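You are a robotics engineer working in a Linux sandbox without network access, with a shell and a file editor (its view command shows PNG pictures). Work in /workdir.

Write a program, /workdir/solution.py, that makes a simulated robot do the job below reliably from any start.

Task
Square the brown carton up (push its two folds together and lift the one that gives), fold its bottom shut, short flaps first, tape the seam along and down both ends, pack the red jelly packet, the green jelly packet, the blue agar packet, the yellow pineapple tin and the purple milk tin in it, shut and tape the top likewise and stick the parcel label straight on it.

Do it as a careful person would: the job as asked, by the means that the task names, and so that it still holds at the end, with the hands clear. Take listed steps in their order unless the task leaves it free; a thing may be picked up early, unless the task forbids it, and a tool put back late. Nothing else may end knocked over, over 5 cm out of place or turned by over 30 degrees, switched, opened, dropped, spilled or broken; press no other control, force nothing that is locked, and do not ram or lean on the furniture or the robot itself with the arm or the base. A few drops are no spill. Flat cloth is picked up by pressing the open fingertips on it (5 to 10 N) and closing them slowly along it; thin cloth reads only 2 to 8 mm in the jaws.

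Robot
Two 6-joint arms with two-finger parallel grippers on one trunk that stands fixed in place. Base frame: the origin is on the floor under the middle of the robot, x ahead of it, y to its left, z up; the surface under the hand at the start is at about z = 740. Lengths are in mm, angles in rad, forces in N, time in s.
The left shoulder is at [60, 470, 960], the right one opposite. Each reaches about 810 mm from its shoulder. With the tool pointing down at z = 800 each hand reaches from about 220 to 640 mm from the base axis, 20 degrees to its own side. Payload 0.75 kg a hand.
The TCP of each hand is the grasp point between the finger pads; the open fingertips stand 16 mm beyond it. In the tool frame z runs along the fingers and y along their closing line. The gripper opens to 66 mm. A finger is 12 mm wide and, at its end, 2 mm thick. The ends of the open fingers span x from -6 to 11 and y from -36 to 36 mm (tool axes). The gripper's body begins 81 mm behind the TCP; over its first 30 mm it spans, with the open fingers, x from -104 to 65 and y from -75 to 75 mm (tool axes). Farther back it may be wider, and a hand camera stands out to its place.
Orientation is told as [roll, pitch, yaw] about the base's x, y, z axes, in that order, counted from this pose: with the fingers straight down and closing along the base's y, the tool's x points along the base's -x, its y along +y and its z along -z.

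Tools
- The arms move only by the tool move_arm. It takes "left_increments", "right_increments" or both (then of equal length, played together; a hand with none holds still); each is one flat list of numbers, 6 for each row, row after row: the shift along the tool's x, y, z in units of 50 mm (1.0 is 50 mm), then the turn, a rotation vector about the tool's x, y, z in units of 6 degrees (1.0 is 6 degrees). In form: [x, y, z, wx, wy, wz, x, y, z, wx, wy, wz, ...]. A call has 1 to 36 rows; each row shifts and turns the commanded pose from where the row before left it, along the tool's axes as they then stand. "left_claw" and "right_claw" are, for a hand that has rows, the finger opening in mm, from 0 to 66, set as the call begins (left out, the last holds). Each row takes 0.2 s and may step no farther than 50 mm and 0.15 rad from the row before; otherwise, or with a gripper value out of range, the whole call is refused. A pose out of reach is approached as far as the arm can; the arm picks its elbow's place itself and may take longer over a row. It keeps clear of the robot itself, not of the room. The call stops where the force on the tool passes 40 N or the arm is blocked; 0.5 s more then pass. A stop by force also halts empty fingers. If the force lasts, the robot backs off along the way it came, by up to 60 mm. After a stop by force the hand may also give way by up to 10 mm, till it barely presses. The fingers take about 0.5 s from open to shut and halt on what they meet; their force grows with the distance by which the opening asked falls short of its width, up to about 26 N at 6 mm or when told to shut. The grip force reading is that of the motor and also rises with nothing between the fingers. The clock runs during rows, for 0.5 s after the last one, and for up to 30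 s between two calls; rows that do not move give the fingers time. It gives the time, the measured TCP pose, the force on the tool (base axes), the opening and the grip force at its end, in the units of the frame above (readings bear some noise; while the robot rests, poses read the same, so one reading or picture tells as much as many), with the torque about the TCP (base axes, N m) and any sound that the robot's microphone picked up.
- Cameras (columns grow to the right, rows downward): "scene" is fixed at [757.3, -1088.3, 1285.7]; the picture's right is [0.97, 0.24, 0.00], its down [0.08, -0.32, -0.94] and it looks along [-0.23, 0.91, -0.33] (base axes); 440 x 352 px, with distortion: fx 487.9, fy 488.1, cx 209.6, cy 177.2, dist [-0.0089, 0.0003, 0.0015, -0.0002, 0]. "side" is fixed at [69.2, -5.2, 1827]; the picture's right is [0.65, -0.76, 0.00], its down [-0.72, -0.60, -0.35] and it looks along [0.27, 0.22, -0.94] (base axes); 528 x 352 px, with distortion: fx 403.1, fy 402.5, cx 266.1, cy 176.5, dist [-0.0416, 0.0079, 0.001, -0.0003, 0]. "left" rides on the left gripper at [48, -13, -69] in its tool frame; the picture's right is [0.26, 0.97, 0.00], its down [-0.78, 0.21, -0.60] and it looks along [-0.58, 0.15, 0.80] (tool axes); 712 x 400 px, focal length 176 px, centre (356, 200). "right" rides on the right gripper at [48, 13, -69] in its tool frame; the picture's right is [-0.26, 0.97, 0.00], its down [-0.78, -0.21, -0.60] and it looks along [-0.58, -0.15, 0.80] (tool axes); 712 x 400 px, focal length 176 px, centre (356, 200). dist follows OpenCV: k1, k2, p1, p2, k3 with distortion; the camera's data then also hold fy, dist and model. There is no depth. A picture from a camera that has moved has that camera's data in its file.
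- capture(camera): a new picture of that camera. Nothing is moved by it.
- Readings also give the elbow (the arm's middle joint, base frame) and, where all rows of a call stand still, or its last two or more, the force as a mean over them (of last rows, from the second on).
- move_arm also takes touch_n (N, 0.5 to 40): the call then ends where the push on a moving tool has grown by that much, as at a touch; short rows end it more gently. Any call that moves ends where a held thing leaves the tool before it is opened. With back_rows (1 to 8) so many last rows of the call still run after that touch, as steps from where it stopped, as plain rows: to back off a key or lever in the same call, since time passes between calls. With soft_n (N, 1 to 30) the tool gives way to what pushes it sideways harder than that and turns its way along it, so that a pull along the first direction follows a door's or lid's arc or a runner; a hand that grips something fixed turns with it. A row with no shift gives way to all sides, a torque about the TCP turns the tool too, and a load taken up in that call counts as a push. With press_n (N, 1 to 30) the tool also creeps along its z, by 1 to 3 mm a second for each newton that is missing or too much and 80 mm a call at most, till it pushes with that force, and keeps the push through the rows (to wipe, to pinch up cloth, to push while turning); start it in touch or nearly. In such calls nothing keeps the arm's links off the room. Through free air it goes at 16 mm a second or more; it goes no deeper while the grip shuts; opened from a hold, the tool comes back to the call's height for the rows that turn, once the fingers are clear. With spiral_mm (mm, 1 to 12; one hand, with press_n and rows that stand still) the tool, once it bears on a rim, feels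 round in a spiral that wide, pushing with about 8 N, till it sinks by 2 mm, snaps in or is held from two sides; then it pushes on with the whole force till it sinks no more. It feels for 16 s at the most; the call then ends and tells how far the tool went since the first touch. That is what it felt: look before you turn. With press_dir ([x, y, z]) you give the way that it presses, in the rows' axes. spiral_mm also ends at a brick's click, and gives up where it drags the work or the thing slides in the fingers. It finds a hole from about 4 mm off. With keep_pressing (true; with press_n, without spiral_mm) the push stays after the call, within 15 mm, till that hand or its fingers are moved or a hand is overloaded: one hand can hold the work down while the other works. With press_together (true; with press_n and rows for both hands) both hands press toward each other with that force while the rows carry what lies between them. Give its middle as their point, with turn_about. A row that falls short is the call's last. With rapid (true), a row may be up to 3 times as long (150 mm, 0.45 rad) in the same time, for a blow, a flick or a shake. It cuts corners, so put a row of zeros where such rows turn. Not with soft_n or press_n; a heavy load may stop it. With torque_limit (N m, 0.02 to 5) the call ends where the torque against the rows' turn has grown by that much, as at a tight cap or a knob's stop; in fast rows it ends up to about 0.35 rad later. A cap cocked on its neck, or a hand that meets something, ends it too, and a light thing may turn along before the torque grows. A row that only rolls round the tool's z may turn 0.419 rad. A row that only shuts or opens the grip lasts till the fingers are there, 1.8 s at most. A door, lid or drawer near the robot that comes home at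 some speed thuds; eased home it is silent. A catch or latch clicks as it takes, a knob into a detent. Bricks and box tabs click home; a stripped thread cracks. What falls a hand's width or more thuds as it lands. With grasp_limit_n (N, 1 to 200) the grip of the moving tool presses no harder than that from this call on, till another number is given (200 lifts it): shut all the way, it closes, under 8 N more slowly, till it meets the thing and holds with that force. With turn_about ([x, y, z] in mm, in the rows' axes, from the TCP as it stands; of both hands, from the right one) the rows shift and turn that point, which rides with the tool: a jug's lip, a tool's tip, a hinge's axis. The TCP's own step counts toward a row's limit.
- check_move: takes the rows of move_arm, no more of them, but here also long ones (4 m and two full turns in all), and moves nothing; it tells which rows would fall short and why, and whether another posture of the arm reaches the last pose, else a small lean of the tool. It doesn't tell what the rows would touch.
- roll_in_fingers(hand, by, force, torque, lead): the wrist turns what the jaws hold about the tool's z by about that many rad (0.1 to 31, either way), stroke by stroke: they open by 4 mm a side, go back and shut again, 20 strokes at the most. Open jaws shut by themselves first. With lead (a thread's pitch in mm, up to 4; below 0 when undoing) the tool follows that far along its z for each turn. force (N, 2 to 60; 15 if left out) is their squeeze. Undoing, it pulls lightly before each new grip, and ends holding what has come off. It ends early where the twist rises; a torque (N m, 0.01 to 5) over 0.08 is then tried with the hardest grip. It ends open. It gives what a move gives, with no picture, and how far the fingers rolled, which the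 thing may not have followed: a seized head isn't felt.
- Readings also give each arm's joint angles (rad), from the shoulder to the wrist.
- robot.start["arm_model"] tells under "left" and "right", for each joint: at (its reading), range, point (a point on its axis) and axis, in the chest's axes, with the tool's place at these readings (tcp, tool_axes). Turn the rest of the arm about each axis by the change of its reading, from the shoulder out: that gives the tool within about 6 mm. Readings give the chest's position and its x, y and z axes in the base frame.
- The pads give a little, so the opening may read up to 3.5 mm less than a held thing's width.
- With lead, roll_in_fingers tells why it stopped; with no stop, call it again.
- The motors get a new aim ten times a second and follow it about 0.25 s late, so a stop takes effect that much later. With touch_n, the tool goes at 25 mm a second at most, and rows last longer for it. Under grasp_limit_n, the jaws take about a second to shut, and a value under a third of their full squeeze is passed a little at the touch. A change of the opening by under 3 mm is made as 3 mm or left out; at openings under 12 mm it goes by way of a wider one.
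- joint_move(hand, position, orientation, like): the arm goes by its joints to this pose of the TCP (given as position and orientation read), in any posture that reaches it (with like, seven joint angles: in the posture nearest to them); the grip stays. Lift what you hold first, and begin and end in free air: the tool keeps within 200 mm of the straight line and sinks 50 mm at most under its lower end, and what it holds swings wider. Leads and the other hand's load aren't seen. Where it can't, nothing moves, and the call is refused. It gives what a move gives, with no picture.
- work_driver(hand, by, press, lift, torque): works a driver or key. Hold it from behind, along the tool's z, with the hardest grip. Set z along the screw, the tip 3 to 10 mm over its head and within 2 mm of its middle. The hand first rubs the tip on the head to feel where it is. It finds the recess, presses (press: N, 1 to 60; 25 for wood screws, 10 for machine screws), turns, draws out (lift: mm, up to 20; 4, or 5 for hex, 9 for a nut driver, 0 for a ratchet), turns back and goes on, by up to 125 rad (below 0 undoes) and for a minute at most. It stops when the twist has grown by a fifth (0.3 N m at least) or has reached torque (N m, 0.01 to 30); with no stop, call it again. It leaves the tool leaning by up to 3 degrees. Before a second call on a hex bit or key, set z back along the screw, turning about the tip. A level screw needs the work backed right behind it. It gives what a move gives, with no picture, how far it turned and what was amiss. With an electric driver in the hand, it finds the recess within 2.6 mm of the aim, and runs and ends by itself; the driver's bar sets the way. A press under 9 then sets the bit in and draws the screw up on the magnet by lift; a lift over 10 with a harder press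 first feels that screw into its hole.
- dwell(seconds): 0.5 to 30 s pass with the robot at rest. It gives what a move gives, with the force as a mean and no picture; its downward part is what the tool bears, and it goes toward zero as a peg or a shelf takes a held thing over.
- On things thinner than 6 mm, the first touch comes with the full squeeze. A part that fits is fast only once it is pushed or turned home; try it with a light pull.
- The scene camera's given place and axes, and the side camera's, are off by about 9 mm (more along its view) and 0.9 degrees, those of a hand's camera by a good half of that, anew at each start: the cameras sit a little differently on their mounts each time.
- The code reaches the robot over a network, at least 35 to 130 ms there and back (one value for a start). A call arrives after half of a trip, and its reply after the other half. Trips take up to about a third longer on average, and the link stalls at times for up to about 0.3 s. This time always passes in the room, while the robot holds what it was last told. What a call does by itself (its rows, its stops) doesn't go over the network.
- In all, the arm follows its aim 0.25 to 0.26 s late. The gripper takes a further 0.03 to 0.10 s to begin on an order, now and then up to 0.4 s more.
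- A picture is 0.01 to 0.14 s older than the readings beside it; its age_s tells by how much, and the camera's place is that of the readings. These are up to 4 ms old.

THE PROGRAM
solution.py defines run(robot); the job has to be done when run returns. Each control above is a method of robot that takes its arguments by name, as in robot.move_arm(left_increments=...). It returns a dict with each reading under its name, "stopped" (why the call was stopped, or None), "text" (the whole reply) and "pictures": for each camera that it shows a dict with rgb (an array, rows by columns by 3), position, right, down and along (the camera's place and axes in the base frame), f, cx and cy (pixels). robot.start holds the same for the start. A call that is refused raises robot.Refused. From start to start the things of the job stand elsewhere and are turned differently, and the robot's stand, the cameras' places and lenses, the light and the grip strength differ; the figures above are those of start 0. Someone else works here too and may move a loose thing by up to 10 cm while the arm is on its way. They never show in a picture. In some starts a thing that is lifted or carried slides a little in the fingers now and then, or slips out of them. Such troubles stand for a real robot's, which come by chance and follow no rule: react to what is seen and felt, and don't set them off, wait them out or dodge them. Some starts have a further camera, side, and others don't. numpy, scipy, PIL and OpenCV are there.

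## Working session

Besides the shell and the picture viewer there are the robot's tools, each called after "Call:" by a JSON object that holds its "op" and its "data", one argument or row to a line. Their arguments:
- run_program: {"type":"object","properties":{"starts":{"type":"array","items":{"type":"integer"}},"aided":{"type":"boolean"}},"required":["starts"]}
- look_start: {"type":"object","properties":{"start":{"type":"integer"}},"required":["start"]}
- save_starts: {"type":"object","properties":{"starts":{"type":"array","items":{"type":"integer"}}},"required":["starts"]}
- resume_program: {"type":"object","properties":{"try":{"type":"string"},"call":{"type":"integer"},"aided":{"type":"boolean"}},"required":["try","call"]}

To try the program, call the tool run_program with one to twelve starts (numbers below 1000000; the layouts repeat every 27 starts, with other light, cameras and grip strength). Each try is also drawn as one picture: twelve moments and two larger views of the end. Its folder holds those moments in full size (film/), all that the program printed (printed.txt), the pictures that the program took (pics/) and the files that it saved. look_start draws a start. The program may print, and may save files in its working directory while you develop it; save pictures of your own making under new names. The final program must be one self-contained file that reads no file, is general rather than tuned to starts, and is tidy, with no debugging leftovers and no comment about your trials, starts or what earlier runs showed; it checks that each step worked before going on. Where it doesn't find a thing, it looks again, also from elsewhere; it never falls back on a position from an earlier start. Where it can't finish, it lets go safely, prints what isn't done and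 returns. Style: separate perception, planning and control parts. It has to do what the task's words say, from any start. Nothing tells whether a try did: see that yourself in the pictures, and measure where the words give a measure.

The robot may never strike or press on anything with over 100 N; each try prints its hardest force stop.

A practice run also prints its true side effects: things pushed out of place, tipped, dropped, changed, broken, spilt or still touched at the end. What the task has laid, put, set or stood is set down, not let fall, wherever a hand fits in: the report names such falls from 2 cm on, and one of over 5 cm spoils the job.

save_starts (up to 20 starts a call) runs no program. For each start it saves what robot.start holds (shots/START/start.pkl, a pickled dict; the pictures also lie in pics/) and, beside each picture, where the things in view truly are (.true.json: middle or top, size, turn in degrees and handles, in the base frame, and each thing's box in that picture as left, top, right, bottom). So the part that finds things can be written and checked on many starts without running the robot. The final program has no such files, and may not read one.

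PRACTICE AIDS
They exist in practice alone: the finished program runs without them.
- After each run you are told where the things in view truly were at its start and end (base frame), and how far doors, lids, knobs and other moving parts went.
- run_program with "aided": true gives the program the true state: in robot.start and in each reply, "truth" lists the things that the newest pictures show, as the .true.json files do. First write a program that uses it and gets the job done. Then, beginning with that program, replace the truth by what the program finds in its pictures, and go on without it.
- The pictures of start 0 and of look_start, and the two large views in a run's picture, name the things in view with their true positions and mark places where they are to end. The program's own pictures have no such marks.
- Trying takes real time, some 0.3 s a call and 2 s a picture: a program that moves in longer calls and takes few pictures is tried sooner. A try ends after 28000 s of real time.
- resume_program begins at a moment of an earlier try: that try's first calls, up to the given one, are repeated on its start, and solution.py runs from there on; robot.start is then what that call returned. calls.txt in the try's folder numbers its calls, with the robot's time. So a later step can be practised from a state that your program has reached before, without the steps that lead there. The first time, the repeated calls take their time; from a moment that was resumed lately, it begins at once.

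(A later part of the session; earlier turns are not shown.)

```bash
cd /workdir && cat prog/4_job.py | sed -n 1,330p
```

```text
# ======================================================================================
# The job
# ======================================================================================

OPEN = 66
GENTLE, LIGHT, FIRM = 10, 12, 200
TRIES = 3
FLAT = 8
UPRIGHT, SPLAYED, AJAR, SHUT = (0,) * 4, (-45,) * 4, (55, 85, 55, 85), (90,) * 4


class Job:
    """The steps, each of which looks before it acts and checks what it did."""

    def __init__(self, robot):
        self.calibration = Calibration()
        self.arms = Arms(robot, self.calibration)
        self.carton = self.box = self.label = self.gun = self.gun_home = self.gun_place = self.hold = None
        self.shear, self.flaps, self.flipped = 2.0, UPRIGHT, False
        self.goods, self.views, self.set_down = {}, [], None

    def steps(self):
        return (('find the things', self.survey), ('lay the tape gun ready', self.park_gun),
                ('square the carton up', self.square), ('stand it up', self.stand_up),
                ('fold its bottom shut', self.fold_bottom), ('tape the bottom', self.tape),
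                ('turn the box over', self.turn_box), ('pack the goods', self.fill),
                ('fold the top shut', self.fold_top), ('tape the top', self.tape),
                ('put the tape gun back', self.return_gun), ('stick the label on', self.stick_label))

    # ---- Trying and letting go ---------------------------------------------------------

    def repeat(self, failure, act, done, tries=TRIES):
        """Call act(number) till done() tells that it has worked, and give what that told."""
        for number in range(tries):
            try:
                act(number)
            except Mishap:
                self.let_go()
            result = done()
            if result:
                return result
        raise Trouble(failure)

    def let_go(self):
        """Set down what a hand still holds, open both and lift them clear."""
        arms, set_down, self.set_down = self.arms, self.set_down, None
        if set_down:
            with suppress(Mishap):
                set_down()
        for hand in HANDS:
            arms.carry(hand)
        with suppress(Mishap):
            arms.stay(HANDS, 4, claw=OPEN)
        for hand in sorted(HANDS, key=lambda h: -arms.pose(h).p[2]):
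            with suppress(Mishap):
                arms.move({hand: getting_clear(hand, arms.goal(hand), 260)}, step=15)
            with suppress(Mishap):
                arms.jump(hand, for_hand(hand, REST))

    # ---- Looking -----------------------------------------------------------------------

    def look(self, ways, height=0):
        self.arms.travel(ways, height, claw=OPEN)
        self.views = [self.arms.view(hand) for hand in ways]
        return self.views

    def sweep(self, postures, height=0):
        """Pictures from both hands in a series of postures."""
        return [view for n, q in enumerate(postures)
                for view in self.look({hand: at_joints(hand, q) for hand in HANDS}, 0 if n else height)]

    def search(self, find, glances, height, tries=len(GLANCES)):
        """Look from one place after another till find(views) gives something."""
        for number in range(tries):
            with suppress(Mishap):
                found = find(self.look(glances(number), height))
                if found:
                    return found
        return None

    def close_in(self, sought, find, glances, spot, height):
        """Follow a thing up till it is seen where it was expected; if it is lost, sweep the table."""
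        for _ in range(2 * TRIES):
            found = self.search(lambda views: find(views, spot), lambda n: glances(spot, n), height)
            if found and found.distance(spot) < 20:
                return found
            spot = found or next(iter(sought.guess(self.sweep(LOOKOUTS, 290))), None)
            if spot is None:
                break
        raise Trouble(f'the {sought.name} is not to be found')

    def survey(self):
        def act(number):
            postures = [q + vec(-0.12 * number, 0, 0, 0, 0, 0) for q in SURVEY]
            for hand in HANDS:
                self.arms.jump(hand, for_hand(hand, postures[0]))
            views = self.sweep(postures)
            self.carton = calibrate(views, self.calibration)
            self.gun = likeliest(views, sought_gun(False))
            self.label = likeliest(views, sought_label())
            self.goods = {good: likeliest(views, sought_good(good), self.gun if good.kind == 'red' else None)
                          for good in GOODS}
            self.arms.rest(*HANDS)

        def likeliest(views, sought, avoid=None):
            return next(iter(sought.guess(views, avoid=avoid)), None)

        def done():
            return all((self.carton, self.gun, self.label, *self.goods.values()))
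        self.repeat('not all of them are to be seen', act, done)

    # ---- The tape gun on the table -----------------------------------------------------

    def see_gun(self):
        def find(views, spot):
            found = find_gun(views, spot, self.flipped)
            if found:
                self.flipped = found[1]
            return found and found[0]

        def glances(spot, number):
            handle = spot.at(95 if self.flipped else -75, 0, GUN_AXIS)
            return {'right': glance(handle, aim(spot.yaw, 0), (0, 0, 90), number)}
        self.gun = self.close_in(sought_gun(self.flipped), find, glances, self.gun, 200)

    def holds_gun(self):
        return 15 < self.arms.gap('right') < 27

    def grasp_gun(self, grip):
        """Take the handle lightly, so that the gun can swing in the fingers."""
        way = gun_held(self.gun, self.flipped, grip)
        self.arms.move({'right': raised(way, 45)}, claw=52)
        self.arms.move({'right': way}, step=10)
        self.arms.stay(['right'], 9, claw=0, grip=LIGHT)
        if not self.holds_gun():
            raise Mishap('the fingers missed the handle')
        self.arms.carry('right', Load(GUN_WEIGHT / 3))

    def lower_gun(self, ways, spot, flipped):
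        """The roller is on the table: let the gun swing down and let go of it."""
        self.arms.carry('right', Load(GUN_WEIGHT / 3))
        self.arms.move({'right': ways}, step=15, claw=0, grip=LIGHT)
        self.gun, self.flipped, self.set_down = spot, flipped, None
        self.arms.carry('right')
        self.arms.stay(['right'], 4, claw=55)
        self.arms.shift('right', Z * 60)

    def turn_gun_over(self, flipped, target):
        """Turn the gun end over end till it lies at target, flipped or not."""
        def act(number):
            self.grasp_gun(END_GRIP)
            raising = gun_raising(self.gun, self.flipped)
            arms.move({'right': raising}, step=15)
            arms.stay(['right'], 3, claw=0, grip=FIRM)
            arms.carry('right', Load(GUN_WEIGHT))
            self.set_down = lay_down
            arms.move({'right': raised(raising[-1], 55)}, step=20)
            lay_down()

        def lay_down():
            if self.holds_gun():
                laying = gun_laying(target, not self.flipped)
                arms.move({'right': [raised(laying[0], 55), laying[0]]}, step=20)
                self.lower_gun(laying[1:], target, not self.flipped)

        def done():
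            self.see_gun()
            return (self.flipped == flipped and self.gun.distance(target) < 28
                    and abs(self.gun.yaw - target.yaw) < 18)
        arms = self.arms
        self.repeat('the tape gun cannot be turned over', act, done, 2 * TRIES)

    def park_gun(self):
        self.see_gun()
        self.gun_home, self.gun_place = self.gun, gun_park(self.goods.values())
        self.turn_gun_over(True, self.gun_place)
        self.arms.rest('right')

    def return_gun(self):
        self.arms.rest('left')
        self.see_gun()
        self.turn_gun_over(False, gun_return(self.gun_home))
        self.arms.rest('right')

    # ---- Setting the carton up ---------------------------------------------------------

    def see_lying(self):
        middle = self.carton.shifted(u=WIDTH / 2 * cos(self.shear))
        top = 40 + 0.8 * WIDTH * sin(self.shear)
        found = self.search(lambda views: find_lying(views, self.carton, self.shear),
                            lambda n: box_glance(middle, top, n), 260)
        if not found:
            raise Trouble('the carton is not to be found')
        self.carton, self.shear = found.spot, found.values[3]

    def bring_carton(self):
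        """Drag the flat carton to where both arms reach its folds."""
        def act(number):
            arms.travel(pressing_flat(self.carton, 40), 160, claw=40)
            arms.move(pressing_flat(self.carton, 10, -4 * Z), step=8, hold=1)
            arms.move(dragging(self.carton, place), step=10, spin=3)
            self.carton = place
            arms.move({hand: [replace(way, push=-2 * Z), raised(way, 40)]
                       for hand, way in pressing_flat(place, 10).items()}, step=12)

        def done():
            self.see_lying()
            return self.carton.distance(place) < 20 and abs(self.carton.yaw - place.yaw) < 8
        arms, place = self.arms, squaring_place(self.goods.values())
        if not done():
            self.repeat('the carton cannot be brought within reach', act, done, TRIES + 1)

    def corner(self, hand):
        posture = self.arms.pose(hand)
        return posture.p + posture.R @ CORNER

    def span(self):
        return np.linalg.norm(self.corner('left') - self.corner('right'))

    def take_folds(self, poke):
        """Fingertips jam when they slide on the table, so the left hand hovers as it closes up."""
        arms, upright = self.arms, (3, poke[1])
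        beside = flat_folds(self.carton, upright, 0, apart=10, down=1)
        arms.travel({hand: raised(way, 30) for hand, way in beside.items()}, 160, claw=56)
        arms.move(beside, step=8, hold=1)
        hover = arms.pose('left').p[2] - beside['left'].p[2] + 2.5
        stop = self.carton.local(self.corner('right'))[0]
        spot = self.carton.shifted(u=stop - LENGTH / 2 - WIDTH)
        pushing = flat_folds(spot, upright, 5)['left']
        arms.move({'left': [raised(beside['left'], hover + 1), replace(pushing, p=pushing.p + Z * hover)]},
                  step=5, hold=2)
        fold = spot.shifted(u=spot.local(self.corner('left'))[0] + LENGTH / 2)
        landed = flat_folds(fold, poke, 0, apart=2, down=1)['left']
        arms.move({'left': [raised(landed, hover + 2), landed]}, step=5, spin=4, hold=1)
        self.carton = spot.toward(fold, 0.5)
        arms.move(flat_folds(self.carton, poke, 8, down=1), hold=2)

    def break_open(self, poke):
        """Push the flat carton's folds together and lift the right one till it gives."""
        self.take_folds(poke)
        arms, spot = self.arms, self.carton
        near = self.carton = replace(spot, x=385)
        arms.move(both([flat_folds(spot.toward(near, k), poke, 8, k) for k in (0.1, 0.4, 0.7, 1)]), step=10, hold=1)
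        flat = self.span()
        for squeeze in range(11, 30, 2):
            arms.move(flat_folds(near, poke, squeeze, 1), hold=1)
            if self.span() < flat - 8:
                self.shear = 45
                return True
        arms.move(both([flat_folds(near, poke, 7, k) for k in (1, 0.6, 0.3, 0)]), step=10)
        arms.move(flat_folds(near, poke, 0, apart=14), step=8)
        return False

    def take_open_folds(self):
        beside = open_folds(self.carton, self.shear, 0, 0, 12)
        self.arms.travel({hand: raised(way, 30) for hand, way in beside.items()}, 200, claw=56)
        self.arms.move(beside, step=8)
        return True

    def square(self):
        def act(number):
            if self.shear < FLAT:
                self.bring_carton()
            for hand in HANDS:
                arms.carry(hand, Load(contact=CORNER))
            if self.break_open(POKES[number % len(POKES)]) if self.shear < FLAT else self.take_open_folds():
                arms.move(pushing_open(self.carton, self.shear), step=7)
                arms.move(overbending(self.carton, place, self.shear), step=8, hold=3)
                arms.move(letting_out(place), step=8)
                self.carton, self.shear = place, 80
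            for hand in HANDS:
                arms.carry(hand)

        def done():
            self.see_lying()
            return self.shear > 55
        arms, place = self.arms, tube_place(self.goods.values(), self.label)
        self.repeat('the carton does not open', act, done, 2 * TRIES)

    def pinch_flaps(self):
        self.arms.stay(HANDS, 7, claw=0, grip=LIGHT)
        if min(map(self.arms.gap, HANDS)) < BOARD / 3:
            raise Mishap('the fingers missed a flap')

    def stand_up(self):
        def act(number):
            if number:
                self.see_lying()
                if self.shear < 55:
                    self.square()
            tube = self.carton.shifted(u=WIDTH / 2 * cos(self.shear))
            ways = to_lying_flaps(tube)
            arms.travel(ways[0], 260, claw=40)
            arms.move(both(ways[1:-1]))
            arms.move(ways[-1], step=10)
            self.pinch_flaps()
            arms.move(tumbling(tube, STOOD_UP), step=15)
            arms.move(pinch(STOOD_UP, STANDING - 2, tilt=-25), step=5)
            arms.stay(HANDS, 4, claw=20)
            self.box = Box(STOOD_UP, STANDING)
            self.carry_box(0)
        arms, self.box = self.arms, Box(STOOD_UP, STANDING)
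        self.repeat('the carton does not stand', act, lambda: self.sees_box(UPRIGHT))

    # ---- The opened box ----------------------------------------------------------------

    def sees_box(self, flaps, kind='card', hands=HANDS, afar=False):
        """Look for the box with its upper flaps at about these angles; update its place and theirs."""
        box = self.box
        top = box.top + FLAP * max(0, cos(min(np.abs(flaps))))

        def glances(number):
            ways = box_glance(box.spot, top, number, afar)
            return {hand: ways[hand] for hand in hands}
        found = self.search(lambda views: find_box(views, box.spot, box.middle, flaps, kind), glances, top + 45)
        if found:
            self.box, self.flaps = replace(box, spot=found.spot), found.values[4:]
        return bool(found)

    def see_box(self, *looks, **options):
        if not self.sees_box(*looks, **options):
            raise Trouble('the box is not to be found')

    def carry_box(self, splay):
        """The fingers stand open astride the short flaps: take the box to the work place."""
        arms, start, middle = self.arms, self.box.spot, self.box.middle
        arms.move(pinch(start, middle, splay=splay))
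        self.pinch_flaps()
```

```bash
cd /workdir && cat prog/4_job.py | sed -n 331,620p
```

```text
        arms.move(carrying(start, WORK, middle, splay), step=10)
        self.box = Box(WORK, middle)
        arms.move(pinch(WORK, middle - 2, splay=splay), step=5)
        arms.stay(HANDS, 4, claw=30)
        arms.move(pinch(WORK, middle, splay=splay, beyond=45))

    def box_is_near(self, distance, angle):
        return self.box.spot.distance(WORK) < distance and abs(self.box.spot.yaw - WORK.yaw) < angle

    def centre_box(self, flaps, distance=18, angle=6):
        """Bring the open box back to the work place if it has strayed from it."""
        def act(number):
            box, splay = self.box, np.mean(self.flaps[1::2])
            self.arms.travel(pinch(box.spot, box.middle, splay=splay, beyond=50), box.top + 120, claw=44)
            self.carry_box(splay)

        def done():
            self.see_box(flaps)
            return self.box_is_near(distance, angle)
        if not self.box_is_near(distance, angle):
            self.repeat('the box cannot be brought to the work place', act, done)

    def fold_bottom(self):
        def short_flaps(number):
            arms.travel({hand: ways[0] for hand, ways in self.box.straddling(OVER_SHORT_FLAP).items()}, 255, claw=OPEN)
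            arms.move(self.box.straddling(SHORT_FLAP_IN), step=12)
            arms.stay(HANDS, 11, claw=0, grip=LIGHT)
            arms.stay(HANDS, 4, claw=50)
            arms.move(self.box.straddling(OFF_SHORT_FLAP), step=15)

        def short_flaps_down():
            self.see_box((0, 90, 0, 90))
            return min(self.flaps[1::2]) > 74

        def long_flaps(number):
            outside = {hand: outside_long(self.box, hand, 100, 56) for hand in HANDS}
            arms.travel({hand: ways[0] for hand, ways in outside.items()}, 270, claw=4)
            arms.move(outside, step=15)
            arms.move({hand: folding_long(self.box, hand, 0) for hand in HANDS}, step=7)
            self.let_long_flaps_go()
        arms = self.arms
        self.centre_box(UPRIGHT)
        self.repeat('the short flaps do not stay down', short_flaps, short_flaps_down)
        self.repeat('the long flaps do not fold', long_flaps, self.long_flaps_folded)

    def let_long_flaps_go(self):
        self.arms.wait(5)
        self.arms.move({hand: off_long(self.box, hand) for hand in HANDS}, step=10)

    def long_flaps_folded(self):
        self.see_box(AJAR)
        return min(self.flaps[::2]) > 38

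    # ---- Taping ------------------------------------------------------------------------

    def take_gun(self):
        """Pick the gun up and see how it lies in the fingers."""
        arms = self.arms
        self.see_gun()
        if not self.flipped or self.gun.distance(self.gun_place) > 60:
            self.turn_gun_over(True, self.gun_place)
        self.grasp_gun(TAPE_GRIP)
        taking = gun_taking(self.gun)
        arms.move({'right': taking[1:-1]}, step=15)
        arms.stay(['right'], 3, claw=0, grip=FIRM)
        arms.move({'right': taking[-1]}, step=15)
        arms.carry('right', Load(GUN_WEIGHT, GUN_MIDDLE))
        self.set_down = self.rescue_gun
        arms.move({'right': [raised(taking[-1], 40), gun_upright(self.gun), SHOWING_GUN]}, step=20, hold=1)
        self.hold = self.search(lambda views: find_hold(views, arms.pose('right')), gun_glance, 290, TRIES)
        if not self.holds_gun() or not self.hold or not fit_to_tape(self.hold):
            raise Mishap('the gun lies badly in the fingers')
        arms.carry('right', Load(GUN_WEIGHT, GUN_MIDDLE, self.hold.roller))

    def put_gun_down(self):
        taking = gun_taking(self.gun_place)
        self.arms.move({'right': [gun_upright(self.gun_place), raised(taking[-1], 40), taking[-1]]}, step=20)
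        self.lower_gun(taking[-2::-1], self.gun_place, True)

    def rescue_gun(self):
        arms = self.arms
        if self.holds_gun():
            arms.move({'left': getting_clear('left', arms.goal('left'), 290)}, step=15)
            arms.move({'right': highest('right', arms.goal('right'), self.box.top + 230)}, step=15)
            self.put_gun_down()

    def draw_tape(self):
        arms, box = self.arms, self.box

        def roll(states, **options):
            arms.move({'right': rolling(box, self.hold, states)}, **options)
        arms.travel({'left': landing(box)[0]}, box.top + 100, claw=OPEN)
        arms.move({'left': landing(box)[1:]}, step=6, spin=3.5)
        roll(to_first_end(box))
        roll(AT_FIRST_END, step=5, hold=3)
        roll(UP_FIRST_END, step=6)
        roll(ONTO_SEAM, step=4, hold=2)
        roll(SEAM_START, step=7)
        arms.move({'left': making_way(box)}, step=10)
        roll(ALONG_SEAM, step=7)
        arms.move({'left': steadying(box)[:2]}, step=15)
        arms.move({'left': steadying(box)[2:]}, step=4)
        roll(DOWN_SECOND_END, step=5)
        roll(CUTTING, step=5, spin=3)
        roll(OFF_SECOND_END, step=15)
        arms.move({'left': steadying(box)[1::-1]}, step=12)

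    def tape(self):
        def act(number):
            self.take_gun()
            self.see_box(self.flaps, 'taped card' if number else 'card', ['left'])
            self.draw_tape()
            self.put_gun_down()

        def done():
            self.see_box(SHUT, 'taped card')
            box, views = self.box, self.views

            def taped(more):
                views.extend(more)
                return seam_is_taped(views, box.spot, box.top) and ends_are_taped(views, box.spot, box.top)
            return self.search(taped, lambda n: end_glances(box, n), box.top + 45, 2)
        self.repeat('the tape does not hold', act, done, TRIES + 1)

    # ---- Turning the box over and filling it -------------------------------------------

    def turn_box(self):
        def act(number):
            spot = self.box.spot
            ways = to_corners(spot)
            arms.travel(ways[0], 240, claw=OPEN)
            arms.move(both(ways[1:4]), spin=8)
            arms.move(both(ways[4:]), step=10)
            arms.move(by_corners(spot, STANDING, 0, 35, squeeze=12), hold=2)
            arms.move(turning_over(spot, WORK))
            self.box = replace(self.box, spot=turned_over(WORK))
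            arms.move(by_corners(WORK, SITTING - 2, 180, -35, squeeze=12), step=5)
            arms.move(both(off_corners(WORK)[:2]), step=7)
            arms.move(off_corners(WORK)[2])

        def done():
            """The outline is the same either way up, but the tape shows only on the shut side."""
            self.box = Box(self.box.spot, SITTING)
            self.see_box(UPRIGHT, 'taped card')
            return not shows_tape(self.views, self.box.spot, STANDING + SITTING)
        arms = self.arms
        self.repeat('the box does not turn over', act, done)
        self.centre_box(UPRIGHT)

    def splay(self):
        def act(number):
            for long in (False, True):
                ways = splaying(self.box, long)
                arms.travel({hand: w[0] for hand, w in ways.items()}, 200, claw=4)
                arms.move({hand: w[1:-1] for hand, w in ways.items()}, step=8, hold=5)
                arms.move({hand: w[-1] for hand, w in ways.items()}, step=15)

        def done():
            self.see_box(SPLAYED)
            return max(self.flaps) < -20
        arms = self.arms
        self.repeat('the flaps do not stay out of the way', act, done)

    def see_good(self, good):
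        def glances(spot, number):
            way = picking(good, spot, [])
            return {nearer_hand(spot): glance(way.p, way.R, (0, 0, 85), number)}
        self.goods[good] = self.close_in(sought_good(good), lambda views, spot: find_good(views, good, spot),
                                         glances, self.goods[good], CARRYING)

    def pack(self, good):
        def act(number):
            self.centre_box(SPLAYED, 30, 9)
            self.see_good(good)
            spot = self.goods[good]
            hand = nearer_hand(spot)
            others = {other: place for other, place in self.goods.items() if other != good}
            way = picking(good, spot, obstacles(others, self.label, self.gun, self.box))
            middle = way.R.T @ (spot.at(height=good.height / 2) - way.p) * (1, 0, 1)
            arms.travel({hand: drawn_back(way, 55)}, 120, claw=opening_for(good))
            arms.move({hand: way}, step=9)
            arms.stay([hand], 8, claw=0, grip=GENTLE)
            check_hold(hand)
            arms.carry(hand, Load(1))
            self.set_down = lambda: carry(hand, way)
            arms.move({hand: lifting(hand, way)}, step=30)
            self.see_box(SPLAYED, hands=[other for other in HANDS if other != hand], afar=True)
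            if not self.box_is_near(45, 14):
                raise Mishap('the box has moved')
            carry(hand, packing(self.box, good, middle))

        def carry(hand, way):
            check_hold(hand)
            arms.move({hand: over_the_top(hand, arms.goal(hand), raised(way, 50), CARRYING)}, step=30, spin=7)
            arms.move({hand: way}, step=10)
            self.set_down = None
            arms.carry(hand)
            arms.stay([hand], 3, claw=good.width + 6)
            arms.move({hand: [drawn_back(way, 30), highest(hand, way, 190)]}, step=20)

        def check_hold(hand):
            if not -6 < arms.gap(hand) - good.width < 9:
                raise Mishap(f'the fingers do not hold the {good.name}')

        def done():
            self.see_box(SPLAYED, hands=[nearer_hand(self.goods[good])])
            return shows_in_box(self.views, good, self.box.spot)
        arms = self.arms
        self.repeat(f'the {good.name} cannot be packed', act, done, 2 * TRIES)
        del self.goods[good]

    def fill(self):
        self.splay()
        for good in GOODS:
            self.pack(good)

    def fold_top(self):
        def act(number):
            box = self.box
            short = folding_short(box)
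            arms.travel({hand: ways[0] for hand, ways in short.items()}, 210, claw=4)
            arms.move({hand: ways[1] for hand, ways in short.items()})
            arms.move({hand: ways[2:] for hand, ways in short.items()}, step=10, hold=10)
            arms.move(off_short(box), step=15)
            arms.move({'right': bridging(box)[:2]}, claw=OPEN)
            arms.move({'right': bridging(box)[2:]}, step=8)
            arms.move({'left': to_far_long(box)}, step=20)
            arms.move({'left': holding_far_long(box)}, step=8)
            arms.move({'right': off_bridge(box)}, step=15)
            arms.move({'right': outside_long(box, 'right', 165, 20)[1]}, claw=4)
            arms.move({'right': folding_long(box, 'right', -60)}, step=8)
            self.let_long_flaps_go()
        arms = self.arms
        self.see_box(SPLAYED)
        self.centre_box(SPLAYED, 26, 6)
        self.repeat('the flaps do not fold', act, self.long_flaps_folded)

    # ---- The label ---------------------------------------------------------------------

    def see_label(self):
        def glances(spot, number):
            return {'left': glance(spot.at(height=FEEDER), aim(spot.yaw, 30), (0, 0, 90), number)}
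        self.label = self.close_in(sought_label(), sought_label().find, glances, self.label, 220)

    def stick_label(self):
        def act(number):
            box = self.box
            self.see_label()
            peel, lay = peeling(self.label), laying_label(box)
            arms.travel({'left': peel[0]}, 170, claw=24)
            arms.move({'left': peel[1]}, step=8)
            arms.stay(['left'], 8, claw=0, grip=FIRM)
            arms.move({'left': peel[2:]}, step=7)
            arms.move({'left': lay[0], 'right': ready_to_dab(box)}, claw={'right': 44})
            arms.move({'left': lay[1:5]}, step=5)
            arms.move({'right': raised(dabbing(box, 28)[0], 45)})
            arms.move({'right': dabbing(box, 28)}, step=5)
            arms.move({'left': lay[5]}, claw=12, hold=3)
            arms.move({'left': lay[6:]}, step=8)
            arms.move({'right': dabbing(box, -28)}, step=5)
            arms.shift('right', 100 * Z)

        def stuck():
            box = self.box
            sought = sought_label(box.top, range(-90, 90, 6))
            return self.search(lambda views: sought.find(views, box.spot),
                               lambda n: {'right': box_glance(box.spot, box.top, n)['right']}, box.top + 100, TRIES)
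        arms = self.arms
        self.see_box(SHUT, 'taped card')
        arms.rest('right')
        label = self.repeat('the label is not on the box', act, stuck)
        arms.rest(*HANDS)
        if abs(wrap(label.yaw - self.box.spot.yaw, 0, 180)) > 10:
            raise Trouble('the label sticks askew')


def run(robot):
    job = Job(robot)
    steps = job.steps()
    for number, (name, step) in enumerate(steps):
        try:
            step()
        except Trouble as trouble:
            job.let_go()
            print(f'Could not {name}: {trouble}.')
            print('Not done:', '; '.join(name for name, _ in steps[number:]) + '.')
            return
    print('The box is packed, taped and labelled.')
```

```bash
cd /workdir && cat prog/2_plan.py | sed -n 1,340p
```

```text
# ======================================================================================
# Planning
# ======================================================================================

# ---- From tool poses to rows of joint angles -------------------------------------------

@dataclass(frozen=True)
class Way:
    """A tool pose to go to, with the push to be exerted there (base axes)."""
    p: np.ndarray
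    R: np.ndarray
    push: np.ndarray = field(default_factory=ZERO.copy)
    wrist_up: bool = False
    by_joints: bool = False


@dataclass(frozen=True)
class Row:
    q: np.ndarray
    push: np.ndarray

    def toward(self, other, share):
        return Row(self.q + (other.q - self.q) * share, self.push + (other.push - self.push) * share)


def solve(hand, p, R, wrist_up):
    q = inverse(hand, p, R, wrist_up)
    if q is None:
        raise Unreachable(f'the {hand} hand cannot reach {np.round(p).tolist()}')
    return q


def leg(hand, start, way):
    """The row for each share of the leg from start to way: straight, or by the joints."""
    end = Row(solve(hand, way.p, way.R, way.wrist_up), way.push)
    if way.by_joints or way.wrist_up != (start.q[4] < 0):
        return lambda share: start.toward(end, share)
    first = forward(hand, start.q)
    spin = rotvec(first.R.T @ way.R)

    def row(share):
        p, R = first.p + (way.p - first.p) * share, first.R @ turn(spin * share)
        return replace(start.toward(end, share), q=solve(hand, p, R, way.wrist_up))
    return row


def pieces(hand, a, b, step, spin):
    """Into how many rows the stretch between two rows has to be cut."""
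    pa, pb = forward(hand, a.q), forward(hand, b.q)
    return max(np.linalg.norm(pb.p - pa.p) / step, np.abs(b.q - a.q).max() / 0.2,
               np.linalg.norm(rotvec(pa.R.T @ pb.R)) / (spin * DEG), 1e-3)


def plan_rows(starts, ways, step, spin):
    """Cut the hands' ways into rows; the n-th ways of both hands are reached together."""
    ways = {hand: w if isinstance(w, list) else [w] for hand, w in ways.items()}
    rows = [starts]
    for n in range(max(map(len, ways.values()))):
        legs = {hand: leg(hand, rows[-1][hand], w[min(n, len(w) - 1)]) for hand, w in ways.items()}
        count = int(np.ceil(max(pieces(hand, rows[-1][hand], legs[hand](1), step, spin)
                                for hand in ways)))
        for k in range(1, count + 1):
            last, new = rows[-1], {hand: legs[hand](k / count) for hand in ways}
            if any(np.abs(new[hand].q - last[hand].q).max() > 2.5 for hand in ways):
                raise Unreachable('a wrist would have to turn past its stop')
            cuts = int(np.ceil(max(pieces(hand, last[hand], new[hand], step, spin)
                                   for hand in ways) / 1.15))
            rows += [{hand: last[hand].toward(new[hand], c / cuts) for hand in ways}
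                     for c in range(1, cuts + 1)]
    return rows[1:]


# ---- Ways that many steps share --------------------------------------------------------

def reaching(point, R, contact=(0, 0, TIP), push=ZERO, **options):
    """The way that brings a point of the tool (the fingertips, unless told) to a point."""
    return Way(point - R @ vec(*contact), R, push, **options)


def raised(way, by):
    return replace(way, p=way.p + Z * by, push=ZERO)


def drawn_back(way, by):
    return replace(way, p=way.p - way.R[:, 2] * by, push=ZERO)


def both(steps):
    """A list of {hand: way} as {hand: list of ways}."""
    return {hand: [step[hand] for step in steps] for hand in steps[0]}


def within_reach(hand, way):
    q = inverse(hand, way.p, way.R, way.wrist_up)
    return q is not None and q[2] > 0.75


def passable(hand, ways):
    """Whether the arm can follow these ways, from the first one on."""
    try:
        plan_rows({hand: Row(solve(hand, ways[0].p, ways[0].R, False), ZERO)}, {hand: ways[1:]}, 10, 6)
    except Unreachable:
        return False
    return all(within_reach(hand, way) for way in ways)


def highest(hand, way, height):
    """The way raised to a height over the table, or as near to that as the arm reaches."""
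    for rise in np.arange(TABLE + height - way.p[2], 0, -10):
        if within_reach(hand, raised(way, rise)):
            return raised(way, rise)
    return raised(way, 0)


def getting_clear(hand, way, height):
    """Back along the fingers, as far as the arm reaches, and then up."""
    back = next((w for w in (drawn_back(way, by) for by in (50, 25)) if within_reach(hand, w)), raised(way, 0))
    return [back, highest(hand, back, height)]


def over_the_top(hand, start, end, height):
    """Up, across by the joints and down again."""
    return [highest(hand, start, height), replace(highest(hand, end, height), by_joints=True), end]


def at_joints(hand, q):
    """A way by the joints; q is given for the right arm and mirrored for the left."""
    posture = forward(hand, for_hand(hand, q))
    return Way(posture.p, posture.R, by_joints=True)


SURVEY = [vec(*q) for q in (
    (0.30, 0.05, 1.75, 0.00, 1.10, 0.10), (0.55, 0.11, 1.87, 0.18, 0.55, -0.43),
    (0.72, -0.09, 2.05, 0.79, 0.33, 0.36), (0.93, 0.12, 1.62, -0.14, 1.31, 1.07),
    (0.01, 0.64, 1.18, 1.06, 1.71, 1.90), (-0.14, 0.52, 1.46, 0.87, 1.63, -0.25),
    (-0.18, 0.58, 1.51, 0.98, 1.69, -1.77), (0.11, 0.52, 1.38, 0.47, 1.76, -2.81),
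    (-0.01, -0.09, 2.47, 1.90, 0.55, -2.54), (0.76, 0.35, 1.36, -0.10, 1.14, -2.52),
    (0.35, 0.20, 1.55, 0.00, 1.20, -0.20))]

REST = vec(0.25, -0.15, 1.75, 0.0, 1.25, 0.0)
LOOKOUTS = [REST + vec(swing, 0, 0, 0, 0.2, 0) for swing in (0.5, 0.1, -0.3)]
GLANCES = ((0, 0, 0), (70, 0, 50), (-70, 0, 50), (0, 80, 50), (0, -80, 50), (0, 0, 110))


def glance(point, R, ahead, number):
    """Looking at a point that lies ahead (tool axes); later glances come from other places."""
    return reaching(point, R, vec(*ahead) + GLANCES[number % len(GLANCES)])


# ---- The tape gun on the table ---------------------------------------------------------

GUN_WEIGHT, GUN_MIDDLE = 4.0, vec(56, 10, 37)
PAD, PAD_HEIGHT = vec(0, 0, 9), 24.0
END_GRIP, TAPE_GRIP = 90.0, 60.0
GUN_TILT, TAPE_LIFT = 53.0, 45.0


def gun_park(goods):
    """A place for the gun beyond whatever stands on the right."""
    return Spot(485, min(-430, min(spot.y for spot in goods) - 135), 0)


def gun_return(home):
    """The gun's own place, or a finger's width off it where the box has come to stand close by."""
    return replace(home, y=home.y - np.clip(home.y + 215, 0, 15))


def gun_held(spot, flipped, grip, rise=0.0, pitch=0.0, nearer=0.0, pad=PAD_HEIGHT):
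    """The fingers on the handle, so far from the gun's middle, which is raised about its roller.

    pitch leans the fingers toward the roller; nearer draws the gun along toward the robot.
    """
    s, lever = -1 if flipped else 1, GUN_END + grip
    u = s * (GUN_END - lever * cos(rise) + pad * sin(rise)) - nearer
    return reaching(spot.at(u, 0, lever * sin(rise) + pad * cos(rise)), aim(spot.yaw, s * pitch), PAD)


def gun_raising(spot, flipped):
    """The gun swings in the fingers till it nearly stands on its roller."""
    nearer = -30 if flipped else spot.x - 400
    return [gun_held(spot, flipped, END_GRIP, 65 * k, 15 * k, nearer * k) for k in (0.2, 0.4, 0.6, 0.8, 1)]


def gun_laying(spot, flipped):
    """The reverse of raising: the roller touches down first and is drawn to its place."""
    nearer = 25 if flipped else max(-25, spot.x - 415)
    return [gun_held(spot, flipped, END_GRIP, rise, 35 * rise / 65, nearer * share, 2 * GUN_AXIS - PAD_HEIGHT)
            for rise, share in ((65, 1), (55, 0.95), (42, 0.9), (28, 0.85), (14, 0.7), (5, 0), (-0.7, 0))]


def gun_taking(spot):
    """The flipped gun swings to its working angle, and from there on turns with the hand."""
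    return [gun_held(spot, True, TAPE_GRIP, rise, min(0, 90 - GUN_TILT - rise), -rise / 4)
            for rise in (0, 12, 25, 37, 45, 65)]


def gun_upright(spot):
    return reaching(spot.at(-90, 0, 270), aim(spot.yaw, GUN_TILT), PAD)


# ---- Squaring the carton and standing it up --------------------------------------------

CORNER, FLANK, FINGER_WIDTH = vec(-6, 0, TIP), vec(-6, 0, TIP - 12), 12.0
POKES = ((17, 46), (24, 40), (12, 50))
STOOD_UP, WORK = Spot(393, 0, -90), Spot(405, 0, -48)


def free_stretch(goods):
    """The y of the nearest goods on the right and on the left of the carton."""
    ys = [spot.y for spot in goods]
    return max([-500] + [y for y in ys if y < -100]), min([400] + [y for y in ys if y > 0])


def squaring_place(goods):
    """Where both arms reach the flat carton's folds and both hands clear the goods."""
    right, left = free_stretch(goods)
    return Spot(430, np.clip((right + 410 + left - 266) / 2, -70, 120), -90)


def tube_place(goods, label):
    return Spot(465, np.clip(min(free_stretch(goods)[1] - 280, label.y - 350), -95, 0), -90)


def pressing_flat(spot, height, push=ZERO):
    """The fingertips on top of the flat carton."""
    return {hand: reaching(spot.at(u, -35, height), aim(spot.yaw + 90 - s * 90, 24), push=push)
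            for (hand, s), u in zip(SIDES, (-50, 190))}


def dragging(start, end):
    steps = []
    for share in (0.02, 0.25, 0.5, 0.75, 1):
        now, ahead = (pressing_flat(start.toward(end, k), 10) for k in (share, share + 0.01))
        steps.append({hand: replace(way, push=1.5 * unit(ahead[hand].p - way.p) - 4 * Z) for hand, way in now.items()})
    return both(steps)


def squeezing(a, b, tilts, squeeze, apart=0.0, down=(0, 0), contacts=(CORNER, CORNER)):
    """The left fingertips at a and the right ones at b, pushing toward each other."""
    line = unit(b - a)
    return {hand: reaching(point - s * apart * unit(line * (1, 1, 0)), aim(heading(s * line), tilt), contact,
                           s * squeeze * line - weight * Z)
            for (hand, s), point, tilt, weight, contact in zip(SIDES, (a, b), tilts, down, contacts)}


def flat_folds(spot, poke, squeeze, lifted=0.0, apart=0.0, down=0.0):
    """The flat carton between the hands; it gives most easily when poked between its layers.

    poke holds the tilts that bring the fingers' corners to that height as they stand on the table.
    """
    left, right = (FINGER_WIDTH * sin(tilt) for tilt in poke)
    a = spot.at(-LENGTH / 2, 0, left + 5 * lifted)
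    b = spot.at(LENGTH / 2 + WIDTH - 10 * lifted ** 2, 0, right + 85 * lifted)
    return squeezing(a, b, (poke[0] + 12 * lifted, poke[1] - 14 * lifted), squeeze, apart, (down, down))


def open_folds(spot, shear, tipped, squeeze, apart=0.0, down=0.0):
    """The opened carton between the hands, tipped up about its lower right crease."""
    crease, rise = spot.at(LENGTH / 2, 0, BOARD + min(3, tipped)), shear - tipped
    tilts = max(17 + min(18, tipped), rise - 40), 8 + 0.4 * tipped
    skin = BOARD * sin(rise) * spot.U
    a = crease + LENGTH * (Z * sin(tipped) - spot.U * cos(tipped)) - skin
    b = crease + WIDTH * (Z * sin(rise) + spot.U * cos(rise)) + skin
    a[2] = max(a[2], TABLE + FINGER_WIDTH * sin(tilts[0]))
    b += spot.U * (TIP - FLANK[2]) * max(0, sin(tilts[1] + rise - 90))
    return squeezing(a, b, tilts, squeeze, apart, (down, 0), (CORNER, FLANK))


def pushing_open(spot, shear):
    """The right fold is pushed up along its arc, as far as the left hand leaves room."""
    return both([open_folds(spot, angle, 0, 3, down=1) for angle in np.linspace(shear, max(shear, 66), 4)])


def overbending(start, end, shear):
    """Card springs back, so it is bent as far past square as it goes."""
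    states = ((max(78, shear + 8), 10, 5), (max(94, shear + 16), 28, 5), (115, 42, 5), (135, 50, 6), (135, 50, 13))
    return both([open_folds(start.toward(end, min(1, n / 3)), *state) for n, state in enumerate(states)])


def letting_out(spot):
    return both([open_folds(spot, *state) for state in ((125, 40, 4), (108, 25, 3), (95, 14, 2), (85, 6, 1), (80, 6, 0, 20))])


def pinch(spot, middle, tumble=90.0, tilt=24.0, splay=0.0, beyond=0.0):
    """Both hands on the short flaps, or so far beyond; at tumble 0 these point at the robot, at 90 up."""
    up = about(spot.U, -tumble) @ -spot.V
    ways = {}
    for hand, s in SIDES:
        hinge = spot.at(-s * (LENGTH + BOARD) / 2, 0, middle) + SHORT_HINGE * up
        bent = about(spot.V, s * splay)
        ways[hand] = Way(hinge + (60 + beyond) * bent @ up, bent @ aim(spot.yaw + 90, tilt))
    return ways


def to_lying_flaps(tube):
    """From the robot's side onto the short flaps of the lying carton."""
    high, near, there = (pinch(spot, HALF_WIDTH, 0, tilt) for spot, tilt in
                         ((tube.shifted(v=-50), 30), (tube, 55), (tube, 65)))
    return [{hand: raised(drawn_back(high[hand], 15), 140) for hand in HANDS},
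            {hand: drawn_back(near[hand], 45) for hand in HANDS},
            {hand: drawn_back(there[hand], 25) for hand in HANDS}, there]


def tumbling(start, end):
    return both([pinch(start.toward(end, a / 90), STANDING * sin(a) + HALF_WIDTH * cos(a) + 14 - a / 15, a, 65 - a)
                 for a in range(0, 91, 10)])


def carrying(start, end, middle, splay):
    return both([pinch(start.toward(end, share), middle + 10, splay=splay) for share in (0, 0.25, 0.5, 0.75, 1)])


def box_glance(spot, top, number=0, afar=False):
    """Both cameras on the box, each from its own side; from afar they leave room to work at it."""
    azimuth, tilt, distance = (84, 42, 330) if afar else (72, 32, 200)
    return {hand: glance(spot.at(height=top - 40), aim(-s * azimuth, tilt), (-20, 0, distance), number)
            for hand, s in SIDES}


# ---- Flaps -----------------------------------------------------------------------------

@dataclass(frozen=True)
class Box:
    """The opened carton: the left hand has the short flap at -u and the long flap at +v."""
    spot: Spot
    middle: float

    @property
    def top(self):
        return self.middle + LONG_HINGE + BOARD / 2

    def tips(self, u, v, over, azimuth, tilt, down=0.0):
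        """The fingertips so far over the shut box's top."""
        return reaching(self.spot.at(u, v, self.top + over), aim(azimuth, tilt), push=-down * Z)

    def on_flap(self, hand, long, angle, radius, R, force=0.0, face=1):
        """The fingertips on a flap's outer (1) or inner (-1) face."""
        s = dict(SIDES)[hand]
        out, side, hinge = (s * self.spot.V, WIDTH, LONG_HINGE) if long else (-s * self.spot.U, LENGTH, SHORT_HINGE)
```

```bash
cd /workdir && cat prog/2_plan.py | sed -n 341,650p
```

```text
        normal = face * (out * cos(angle) + Z * sin(angle))
        point = (self.spot.at(height=self.middle + hinge - 1) + out * (side + BOARD) / 2
                 + radius * (Z * cos(angle) - out * sin(angle)) + 6.5 * normal)
        return reaching(point, R, push=-force * normal)

    def straddling(self, states):
        """Both hands, closing along the box; a state is u, v, height over the top and tilt."""
        return both([{hand: self.tips(-s * u, v, over, self.spot.yaw + 90, tilt) for hand, s in SIDES}
                     for u, v, over, tilt in states])


OVER_SHORT_FLAP = ((156, 10, 87, 25),)
SHORT_FLAP_IN = ((156, 22, 42, 18), (135, 22, 37, 18), (108, 22, 27, 18), (100, 22, 7, 18), (101, 22, -30, 18),
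                 (103, 22, -30, 18))
OFF_SHORT_FLAP = ((99, 22, 22, 18), (120, 10, 92, 25))


def folding_long(box, hand, start):
    """Closed fingers push a long flap from outside until it lies flat."""
    R = aim(-dict(SIDES)[hand] * 90, 45)
    return [box.on_flap(hand, True, angle, 56, R, np.interp(angle, (-60, 0, 12, 88), (0, 1.5, 3, 6)))
            for angle in range(start, 91, 15)]


def outside_long(box, hand, v, over):
    """Over a long flap's edge and down on its outer side."""
    s = dict(SIDES)[hand]
    return [box.tips(-s * 20, s * v, 100, -s * 90, 45), box.tips(0, s * v, over, -s * 90, 45)]


def off_long(box, hand):
    s = dict(SIDES)[hand]
    return [box.tips(0, s * 30, 42, -s * 90, 45), box.tips(-s * 30, s * 60, 95, -s * 90, 45)]


def splaying(box, long):
    """From inside, the flaps are bent outward to make room for the hands."""
    def axes(hand):
        return aim(-60 if hand == 'left' else 70, 35) if long else aim(box.spot.yaw + 90, 22)
    steps = [{hand: box.on_flap(hand, long, angle, 55, axes(hand), 2 * (angle <= 0), -1) for hand in HANDS}
             for angle in (20, 0, -20, -40, -60, -80)]
    return both([{hand: raised(way, 45) for hand, way in steps[0].items()}] + steps
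                + [{hand: raised(way, 85) for hand, way in steps[-2].items()}])


def on_short(box, hand, angle, radius):
    force = np.interp(angle, (-60, 0, 90), (0, 1.5, 2))
    return box.on_flap(hand, False, angle, radius, aim(-dict(SIDES)[hand] * 90, 50), force)


def folding_short(box):
    """The splayed short flaps of the full box are pushed in with closed fingers."""
    outside = [{hand: box.tips(-s * 192, 0, over, -s * 90, 50) for hand, s in SIDES} for over in (115, 14)]
    return both(outside + [{hand: on_short(box, hand, angle, min(62, 63 - angle / 6)) for hand in HANDS}
                           for angle in (-65, -45, -30, -15, 0, 20, 40, 60, 80, 100, 114)])


def off_short(box):
    """The left hand eases its short flap; the right one leaves its own."""
    return {'left': on_short(box, 'left', 97, 40),
            'right': [box.tips(66, 0, 6, 90, 50), box.tips(80, 0, 66, 90, 50)]}


def bridging(box):
    """The right hand's open fingers come down on both short flaps."""
    return [box.tips(u, -35, over, box.spot.yaw + 90, 25)
            for u, over in ((27, 66), (19, 31), (13, 11), (2, -2), (0, -13))]


def to_far_long(box):
    return [box.tips(-75, 0, 16, -90, 50), box.tips(-110, 0, 96, -90, 50), *outside_long(box, 'left', 165, 20)]


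def holding_far_long(box):
    """The left hand folds the far long flap, keeping to its own side, and holds it down."""
    ways = folding_long(replace(box, spot=box.spot.shifted(u=-33)), 'left', -60)
    return ways + [replace(ways[-1], push=-14 * Z)]


def off_bridge(box):
    """The right hand leans away from the left one as it rises."""
    return [box.tips(0, -44, 14, box.spot.yaw + 90, 34), box.tips(8, -95, 70, box.spot.yaw + 100, 40),
            outside_long(box, 'right', 165, 20)[0]]


# ---- Taping ----------------------------------------------------------------------------

# The roller's way: u, v, height over the top, the gun's lean, push along u, push down.
UP_FIRST_END = ((-121, 0, -6, 0, 11, 0), (-122, 0, -4, 5, 2, 0), (-122, 0, 21, 8, 1, 0), (-97, 0, 21, 8, 0, 0))
ONTO_SEAM = ((-97, 0, 12, 8, 0, 14),)
SEAM_START = ((-70, 0, 12, 8, 2.5, 13),)
ALONG_SEAM = ((0, 0, 12, 15, 2.5, 13), (96, 0, 12, 45, 2.5, 9))
DOWN_SECOND_END = ((100, 0, 13, 58, 3, 0), (138, 0, 13, 62, 3, 0), (138, 0, -11, 66, 1, 2), (121, 0, -13, 68, -8, 1),
                   (121, 0, -58, 68, -8, 2))
CUTTING = ((121, 0, -56, 34, -5, 0),)
OFF_SECOND_END = ((160, 0, -56, 40, 0, 0), (190, -100, 41, 20, 0, 0))
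AT_FIRST_END = ((-123, 0, -57, 0, 0, 0), (-121, 0, -57, -3, 11, 0))


def to_first_end(box):
    return ((-150, -140, 160 - box.top, 0, 0, 0), (-150, -60, max(-57, 75 - box.top), 0, 0, 0), (-140, 0, -57, 0, 0, 0))


def rolling(box, hold, states):
    spot = box.spot
    return [reaching(spot.at(u, v, box.top + over), about(spot.V, lean) @ aim(spot.yaw + 90, hold.tilt), hold.roller,
                     along * spot.U - down * Z) for u, v, over, lean, along, down in states]


def landing(box):
    """The left hand's open fingers press both long flaps down, then lean out of the gun's way."""
    yaw = box.spot.yaw
    return [box.tips(30, 0, over, yaw + swivel, tilt, down) for over, swivel, tilt, down in (
        (85, -18, 28, 0), (46, -18, 28, 2), (8, -18, 28, 8), (7, -42, 35, 6), (7, -60, 50, 6), (5, -65, 55, 17))]


def making_way(box):
    yaw = box.spot.yaw
    return [box.tips(30, 0, 9, yaw - 65, 55), box.tips(30, 15, 51, yaw - 65, 55), box.tips(-10, 110, 91, yaw - 52, 55)]


def steadying(box):
    return [box.tips(-35, 0, over, box.spot.yaw - 27, 45, down) for over, down in ((61, 0), (16, 0), (5, 4), (3, 20))]


SHOWING_GUN = reaching(vec(400, -235, TABLE + 270), aim(75, GUN_TILT), PAD)


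def fit_to_tape(hold):
    return abs(hold.tilt - USUAL_HOLD.tilt) < 7 and np.linalg.norm(hold.roller - USUAL_HOLD.roller) < 20


def gun_glance(number):
    return {'left': glance(SHOWING_GUN.p - 60 * Z, aim(-80, 55), (-30, 0, 250), number)}


def end_glances(box, number):
    """Each camera on the end of the box that lies on its side."""
    return {hand: glance(box.spot.at(-s * 95, 0, box.top - 30), aim(azimuth, 32), (-20, 0, 175), number)
            for (hand, s), azimuth in zip(SIDES, (-65, 85))}


# ---- Turning the box over --------------------------------------------------------------

def by_corners(spot, middle, roll, pitch, apart=1.0, squeeze=0.0, spin=180.0):
    """Open fingers astride two opposite corners; the box is rolled about the line between them."""
    diagonal = HALF_LENGTH * spot.U - HALF_WIDTH * spot.V
    rolled = about(unit(diagonal), roll)
    ways = {}
    for hand, s in SIDES:
        inward = s * unit(spot.U - spot.V)
        R = rolled @ aim(heading(inward), 90 - pitch, -s * spin)
        point = spot.at(height=middle) + rolled @ (-s * diagonal + (33 - apart) * inward - 22 * Z)
        ways[hand] = reaching(point, R, push=s * squeeze * unit(diagonal))
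    return ways


def to_corners(spot):
    """The wrists wind up beforehand, so that they can make the half turn."""
    return ([by_corners(spot, STANDING + 100, 0, 35, 70, spin=spin) for spin in (0, 60, 120, 180)]
            + [by_corners(spot, STANDING, 0, 35, apart) for apart in (45, 4)])


def off_corners(spot):
    return [by_corners(spot, middle, 180, pitch, apart)
            for middle, pitch, apart in ((SITTING - 2, -35, 2), (SITTING + 13, -35, 50), (200, -45, 60))]


def turning_over(start, end):
    aloft = Spot(415, 5, -52)
    return both([by_corners(start, STANDING + 25, 0, 33, squeeze=12)]
                + [by_corners(aloft, 195, roll, 30 - roll / 3, squeeze=12) for roll in range(0, 181, 15)]
                + [by_corners(end, middle, 180, -35, squeeze=12) for middle in (140, 65)])


def turned_over(spot):
    return spot.shifted(yaw=-2 * np.arctan2(HALF_WIDTH, HALF_LENGTH) / DEG)


# ---- Packing ---------------------------------------------------------------------------

@dataclass(frozen=True)
class Cell:
    """A good's place in the box, and how the hand tilts along it and leans off its wall."""
    u: float
    v: float
    tilt: float
    lean: float


CELLS = dict(zip(GOODS, (Cell(62, 33, 28, 19), Cell(62, -33, 28, -19), Cell(-66, -30, 8, -12),
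                         Cell(-70, 32, 8, 19), Cell(-12, 15, 0, 15))))
CARRYING = 215.0


def nearer_hand(spot):
    return 'left' if spot.y > 0 else 'right'


@dataclass(frozen=True)
class Obstacle:
    """A block on the table that the hand has to keep out of."""
    spot: Spot
    length: float
    width: float
    height: float

    def distance(self, points):
        local = (points - self.spot.at(height=self.height / 2)) @ about(Z, self.spot.yaw)
        beyond = np.abs(local) - vec(self.length, self.width, self.height) / 2
        return (np.linalg.norm(np.maximum(beyond, 0), axis=1) + np.minimum(beyond.max(1), 0)).min()


def obstacles(goods, label, gun_spot, box):
    return [Obstacle(spot, good.length, good.width, good.height) for good, spot in goods.items()] + [
        Obstacle(label, LABEL_LENGTH + 10, LABEL_WIDTH + 10, FEEDER + 5),
        Obstacle(label.shifted(u=25), 128, 130, FEEDER + 5),
        Obstacle(gun_spot.shifted(v=17), 2 * GUN_END, 130, 2 * GUN_AXIS),
        Obstacle(box.spot, LENGTH + 120, WIDTH + 10, box.top + 65),
        Obstacle(box.spot, LENGTH + 10, WIDTH + 120, box.top + 65)]


def hand_points(gap):
    """Points on the outside of the fingers, the gripper's body and the camera (tool axes)."""
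    fingers = [(x * np.interp(back, (-TIP, 81), (6, 22)),
                y * (gap / 2 + np.interp(back, (-TIP, 0, 20, 40, 81), (2, 8, 20, 28, 42))), -back)
               for back in np.arange(-TIP, 81, 6) for x in (-1, 1) for y in (-1, 1)]
    body = [(x, y, z) for x in (-30, 0, 30) for y in (-75, -40, 0, 40, 75) for z in (-81, -115, -150)]
    ends = [(x, y, z - back) for x, z in ((-104, -85), (65, -62)) for y in (-30, 0, 30) for back in (0, 35, 70)]
    return np.array(fingers + body + ends)


def opening_for(good):
    return good.width + 11


def grasps(good, spot):
    """Ways to take a good, each with how far it is from the plainest one."""
    tilt = CELLS[good].tilt
    if good.lid:
        usual = -80 if nearer_hand(spot) == 'left' else -20
        options = [(aim(usual + swivel, tilt), 0, abs(swivel) / 30) for swivel in (0, 20, -20, 40, -40, 60)]
    else:
        options = [(about(spot.U, lean) @ aim(spot.yaw + half_turn, tilt + more), back * cos(half_turn),
                    abs(lean) / 12 + abs(more) / 10 + back / 20 + half_turn / 90)
                   for lean in (0, 10, -10, 20, -20) for more in (0, 10, -10) for back in (0, 10)
                   for half_turn in (0, 180)]
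    return [(Way(spot.at(-back, 0, good.height - 1 + 12 * abs(R[2, 1])), R), oddness) for R, back, oddness in options]


def picking(good, spot, around):
    """The plainest grasp that leaves the hand room among the obstacles around."""
    hand, points = nearer_hand(spot), hand_points(opening_for(good))

    def merit(grasp):
        way, oddness = grasp
        swept = np.vstack([points @ way.R.T + drawn_back(way, by).p for by in (0, 28, 55)])
        return min([7] + [obstacle.distance(swept) for obstacle in around]) - oddness
    for way, _ in sorted(grasps(good, spot), key=merit, reverse=True):
        if passable(hand, [drawn_back(way, 85), way, *lifting(hand, way)]):
            return way
    raise Unreachable(f'the {good.name} lies out of reach')


def lifting(hand, way):
    """Straight off the table, then back along the fingers and up past the flaps."""
    return [raised(way, 30), *getting_clear(hand, raised(way, 30), CARRYING)]


def packing(box, good, middle):
    """The way that sets a good into its cell; middle is the good's, in the tool's axes."""
    cell, spot = CELLS[good], box.spot
    height = FLOOR + good.height / 2 + good.width / 2 * sin(abs(cell.lean)) + 3
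    return reaching(spot.at(cell.u, cell.v, height), about(spot.U, cell.lean) @ aim(spot.yaw, cell.tilt), middle)


# ---- The label -------------------------------------------------------------------------

LABEL_V, LABEL_BITE = -30.0, 12.0


def at_label(spot, u, height, tilt=70):
    """The left fingers, one above the other, pointing along the label."""
    return reaching(spot.at(u, 0, height), aim(spot.yaw, tilt, 90), wrist_up=True)


def peeling(label):
    end = LABEL_BITE - LABEL_LENGTH / 2
    return [at_label(label, end - back, FEEDER + up) for back, up in ((45, 22), (0, 2), (30, 12), (100, 42), (120, 102))]


def laying_label(box):
    """The drooping far end touches first; the hand then sinks and draws back."""
    line = box.spot.shifted(v=LABEL_V)
    return [at_label(line, u, box.top + over, tilt) for u, over, tilt in (
        (-26, 95, 70), (-26, 58, 70), (-32, 40, 68), (-40, 23, 65), (-44, 6, 62),
        (-44, 13, 62), (-80, 17, 62), (-130, 65, 62))]


def ready_to_dab(box):
    return box.tips(120, -100, 165, 60, 20)


def dabbing(box, u):
    return [box.tips(u, LABEL_V + v, over, box.spot.yaw + 90, 20, down)
            for v in (-18, 18) for over, down in ((14, 0), (2, 7), (14, 0))]
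```

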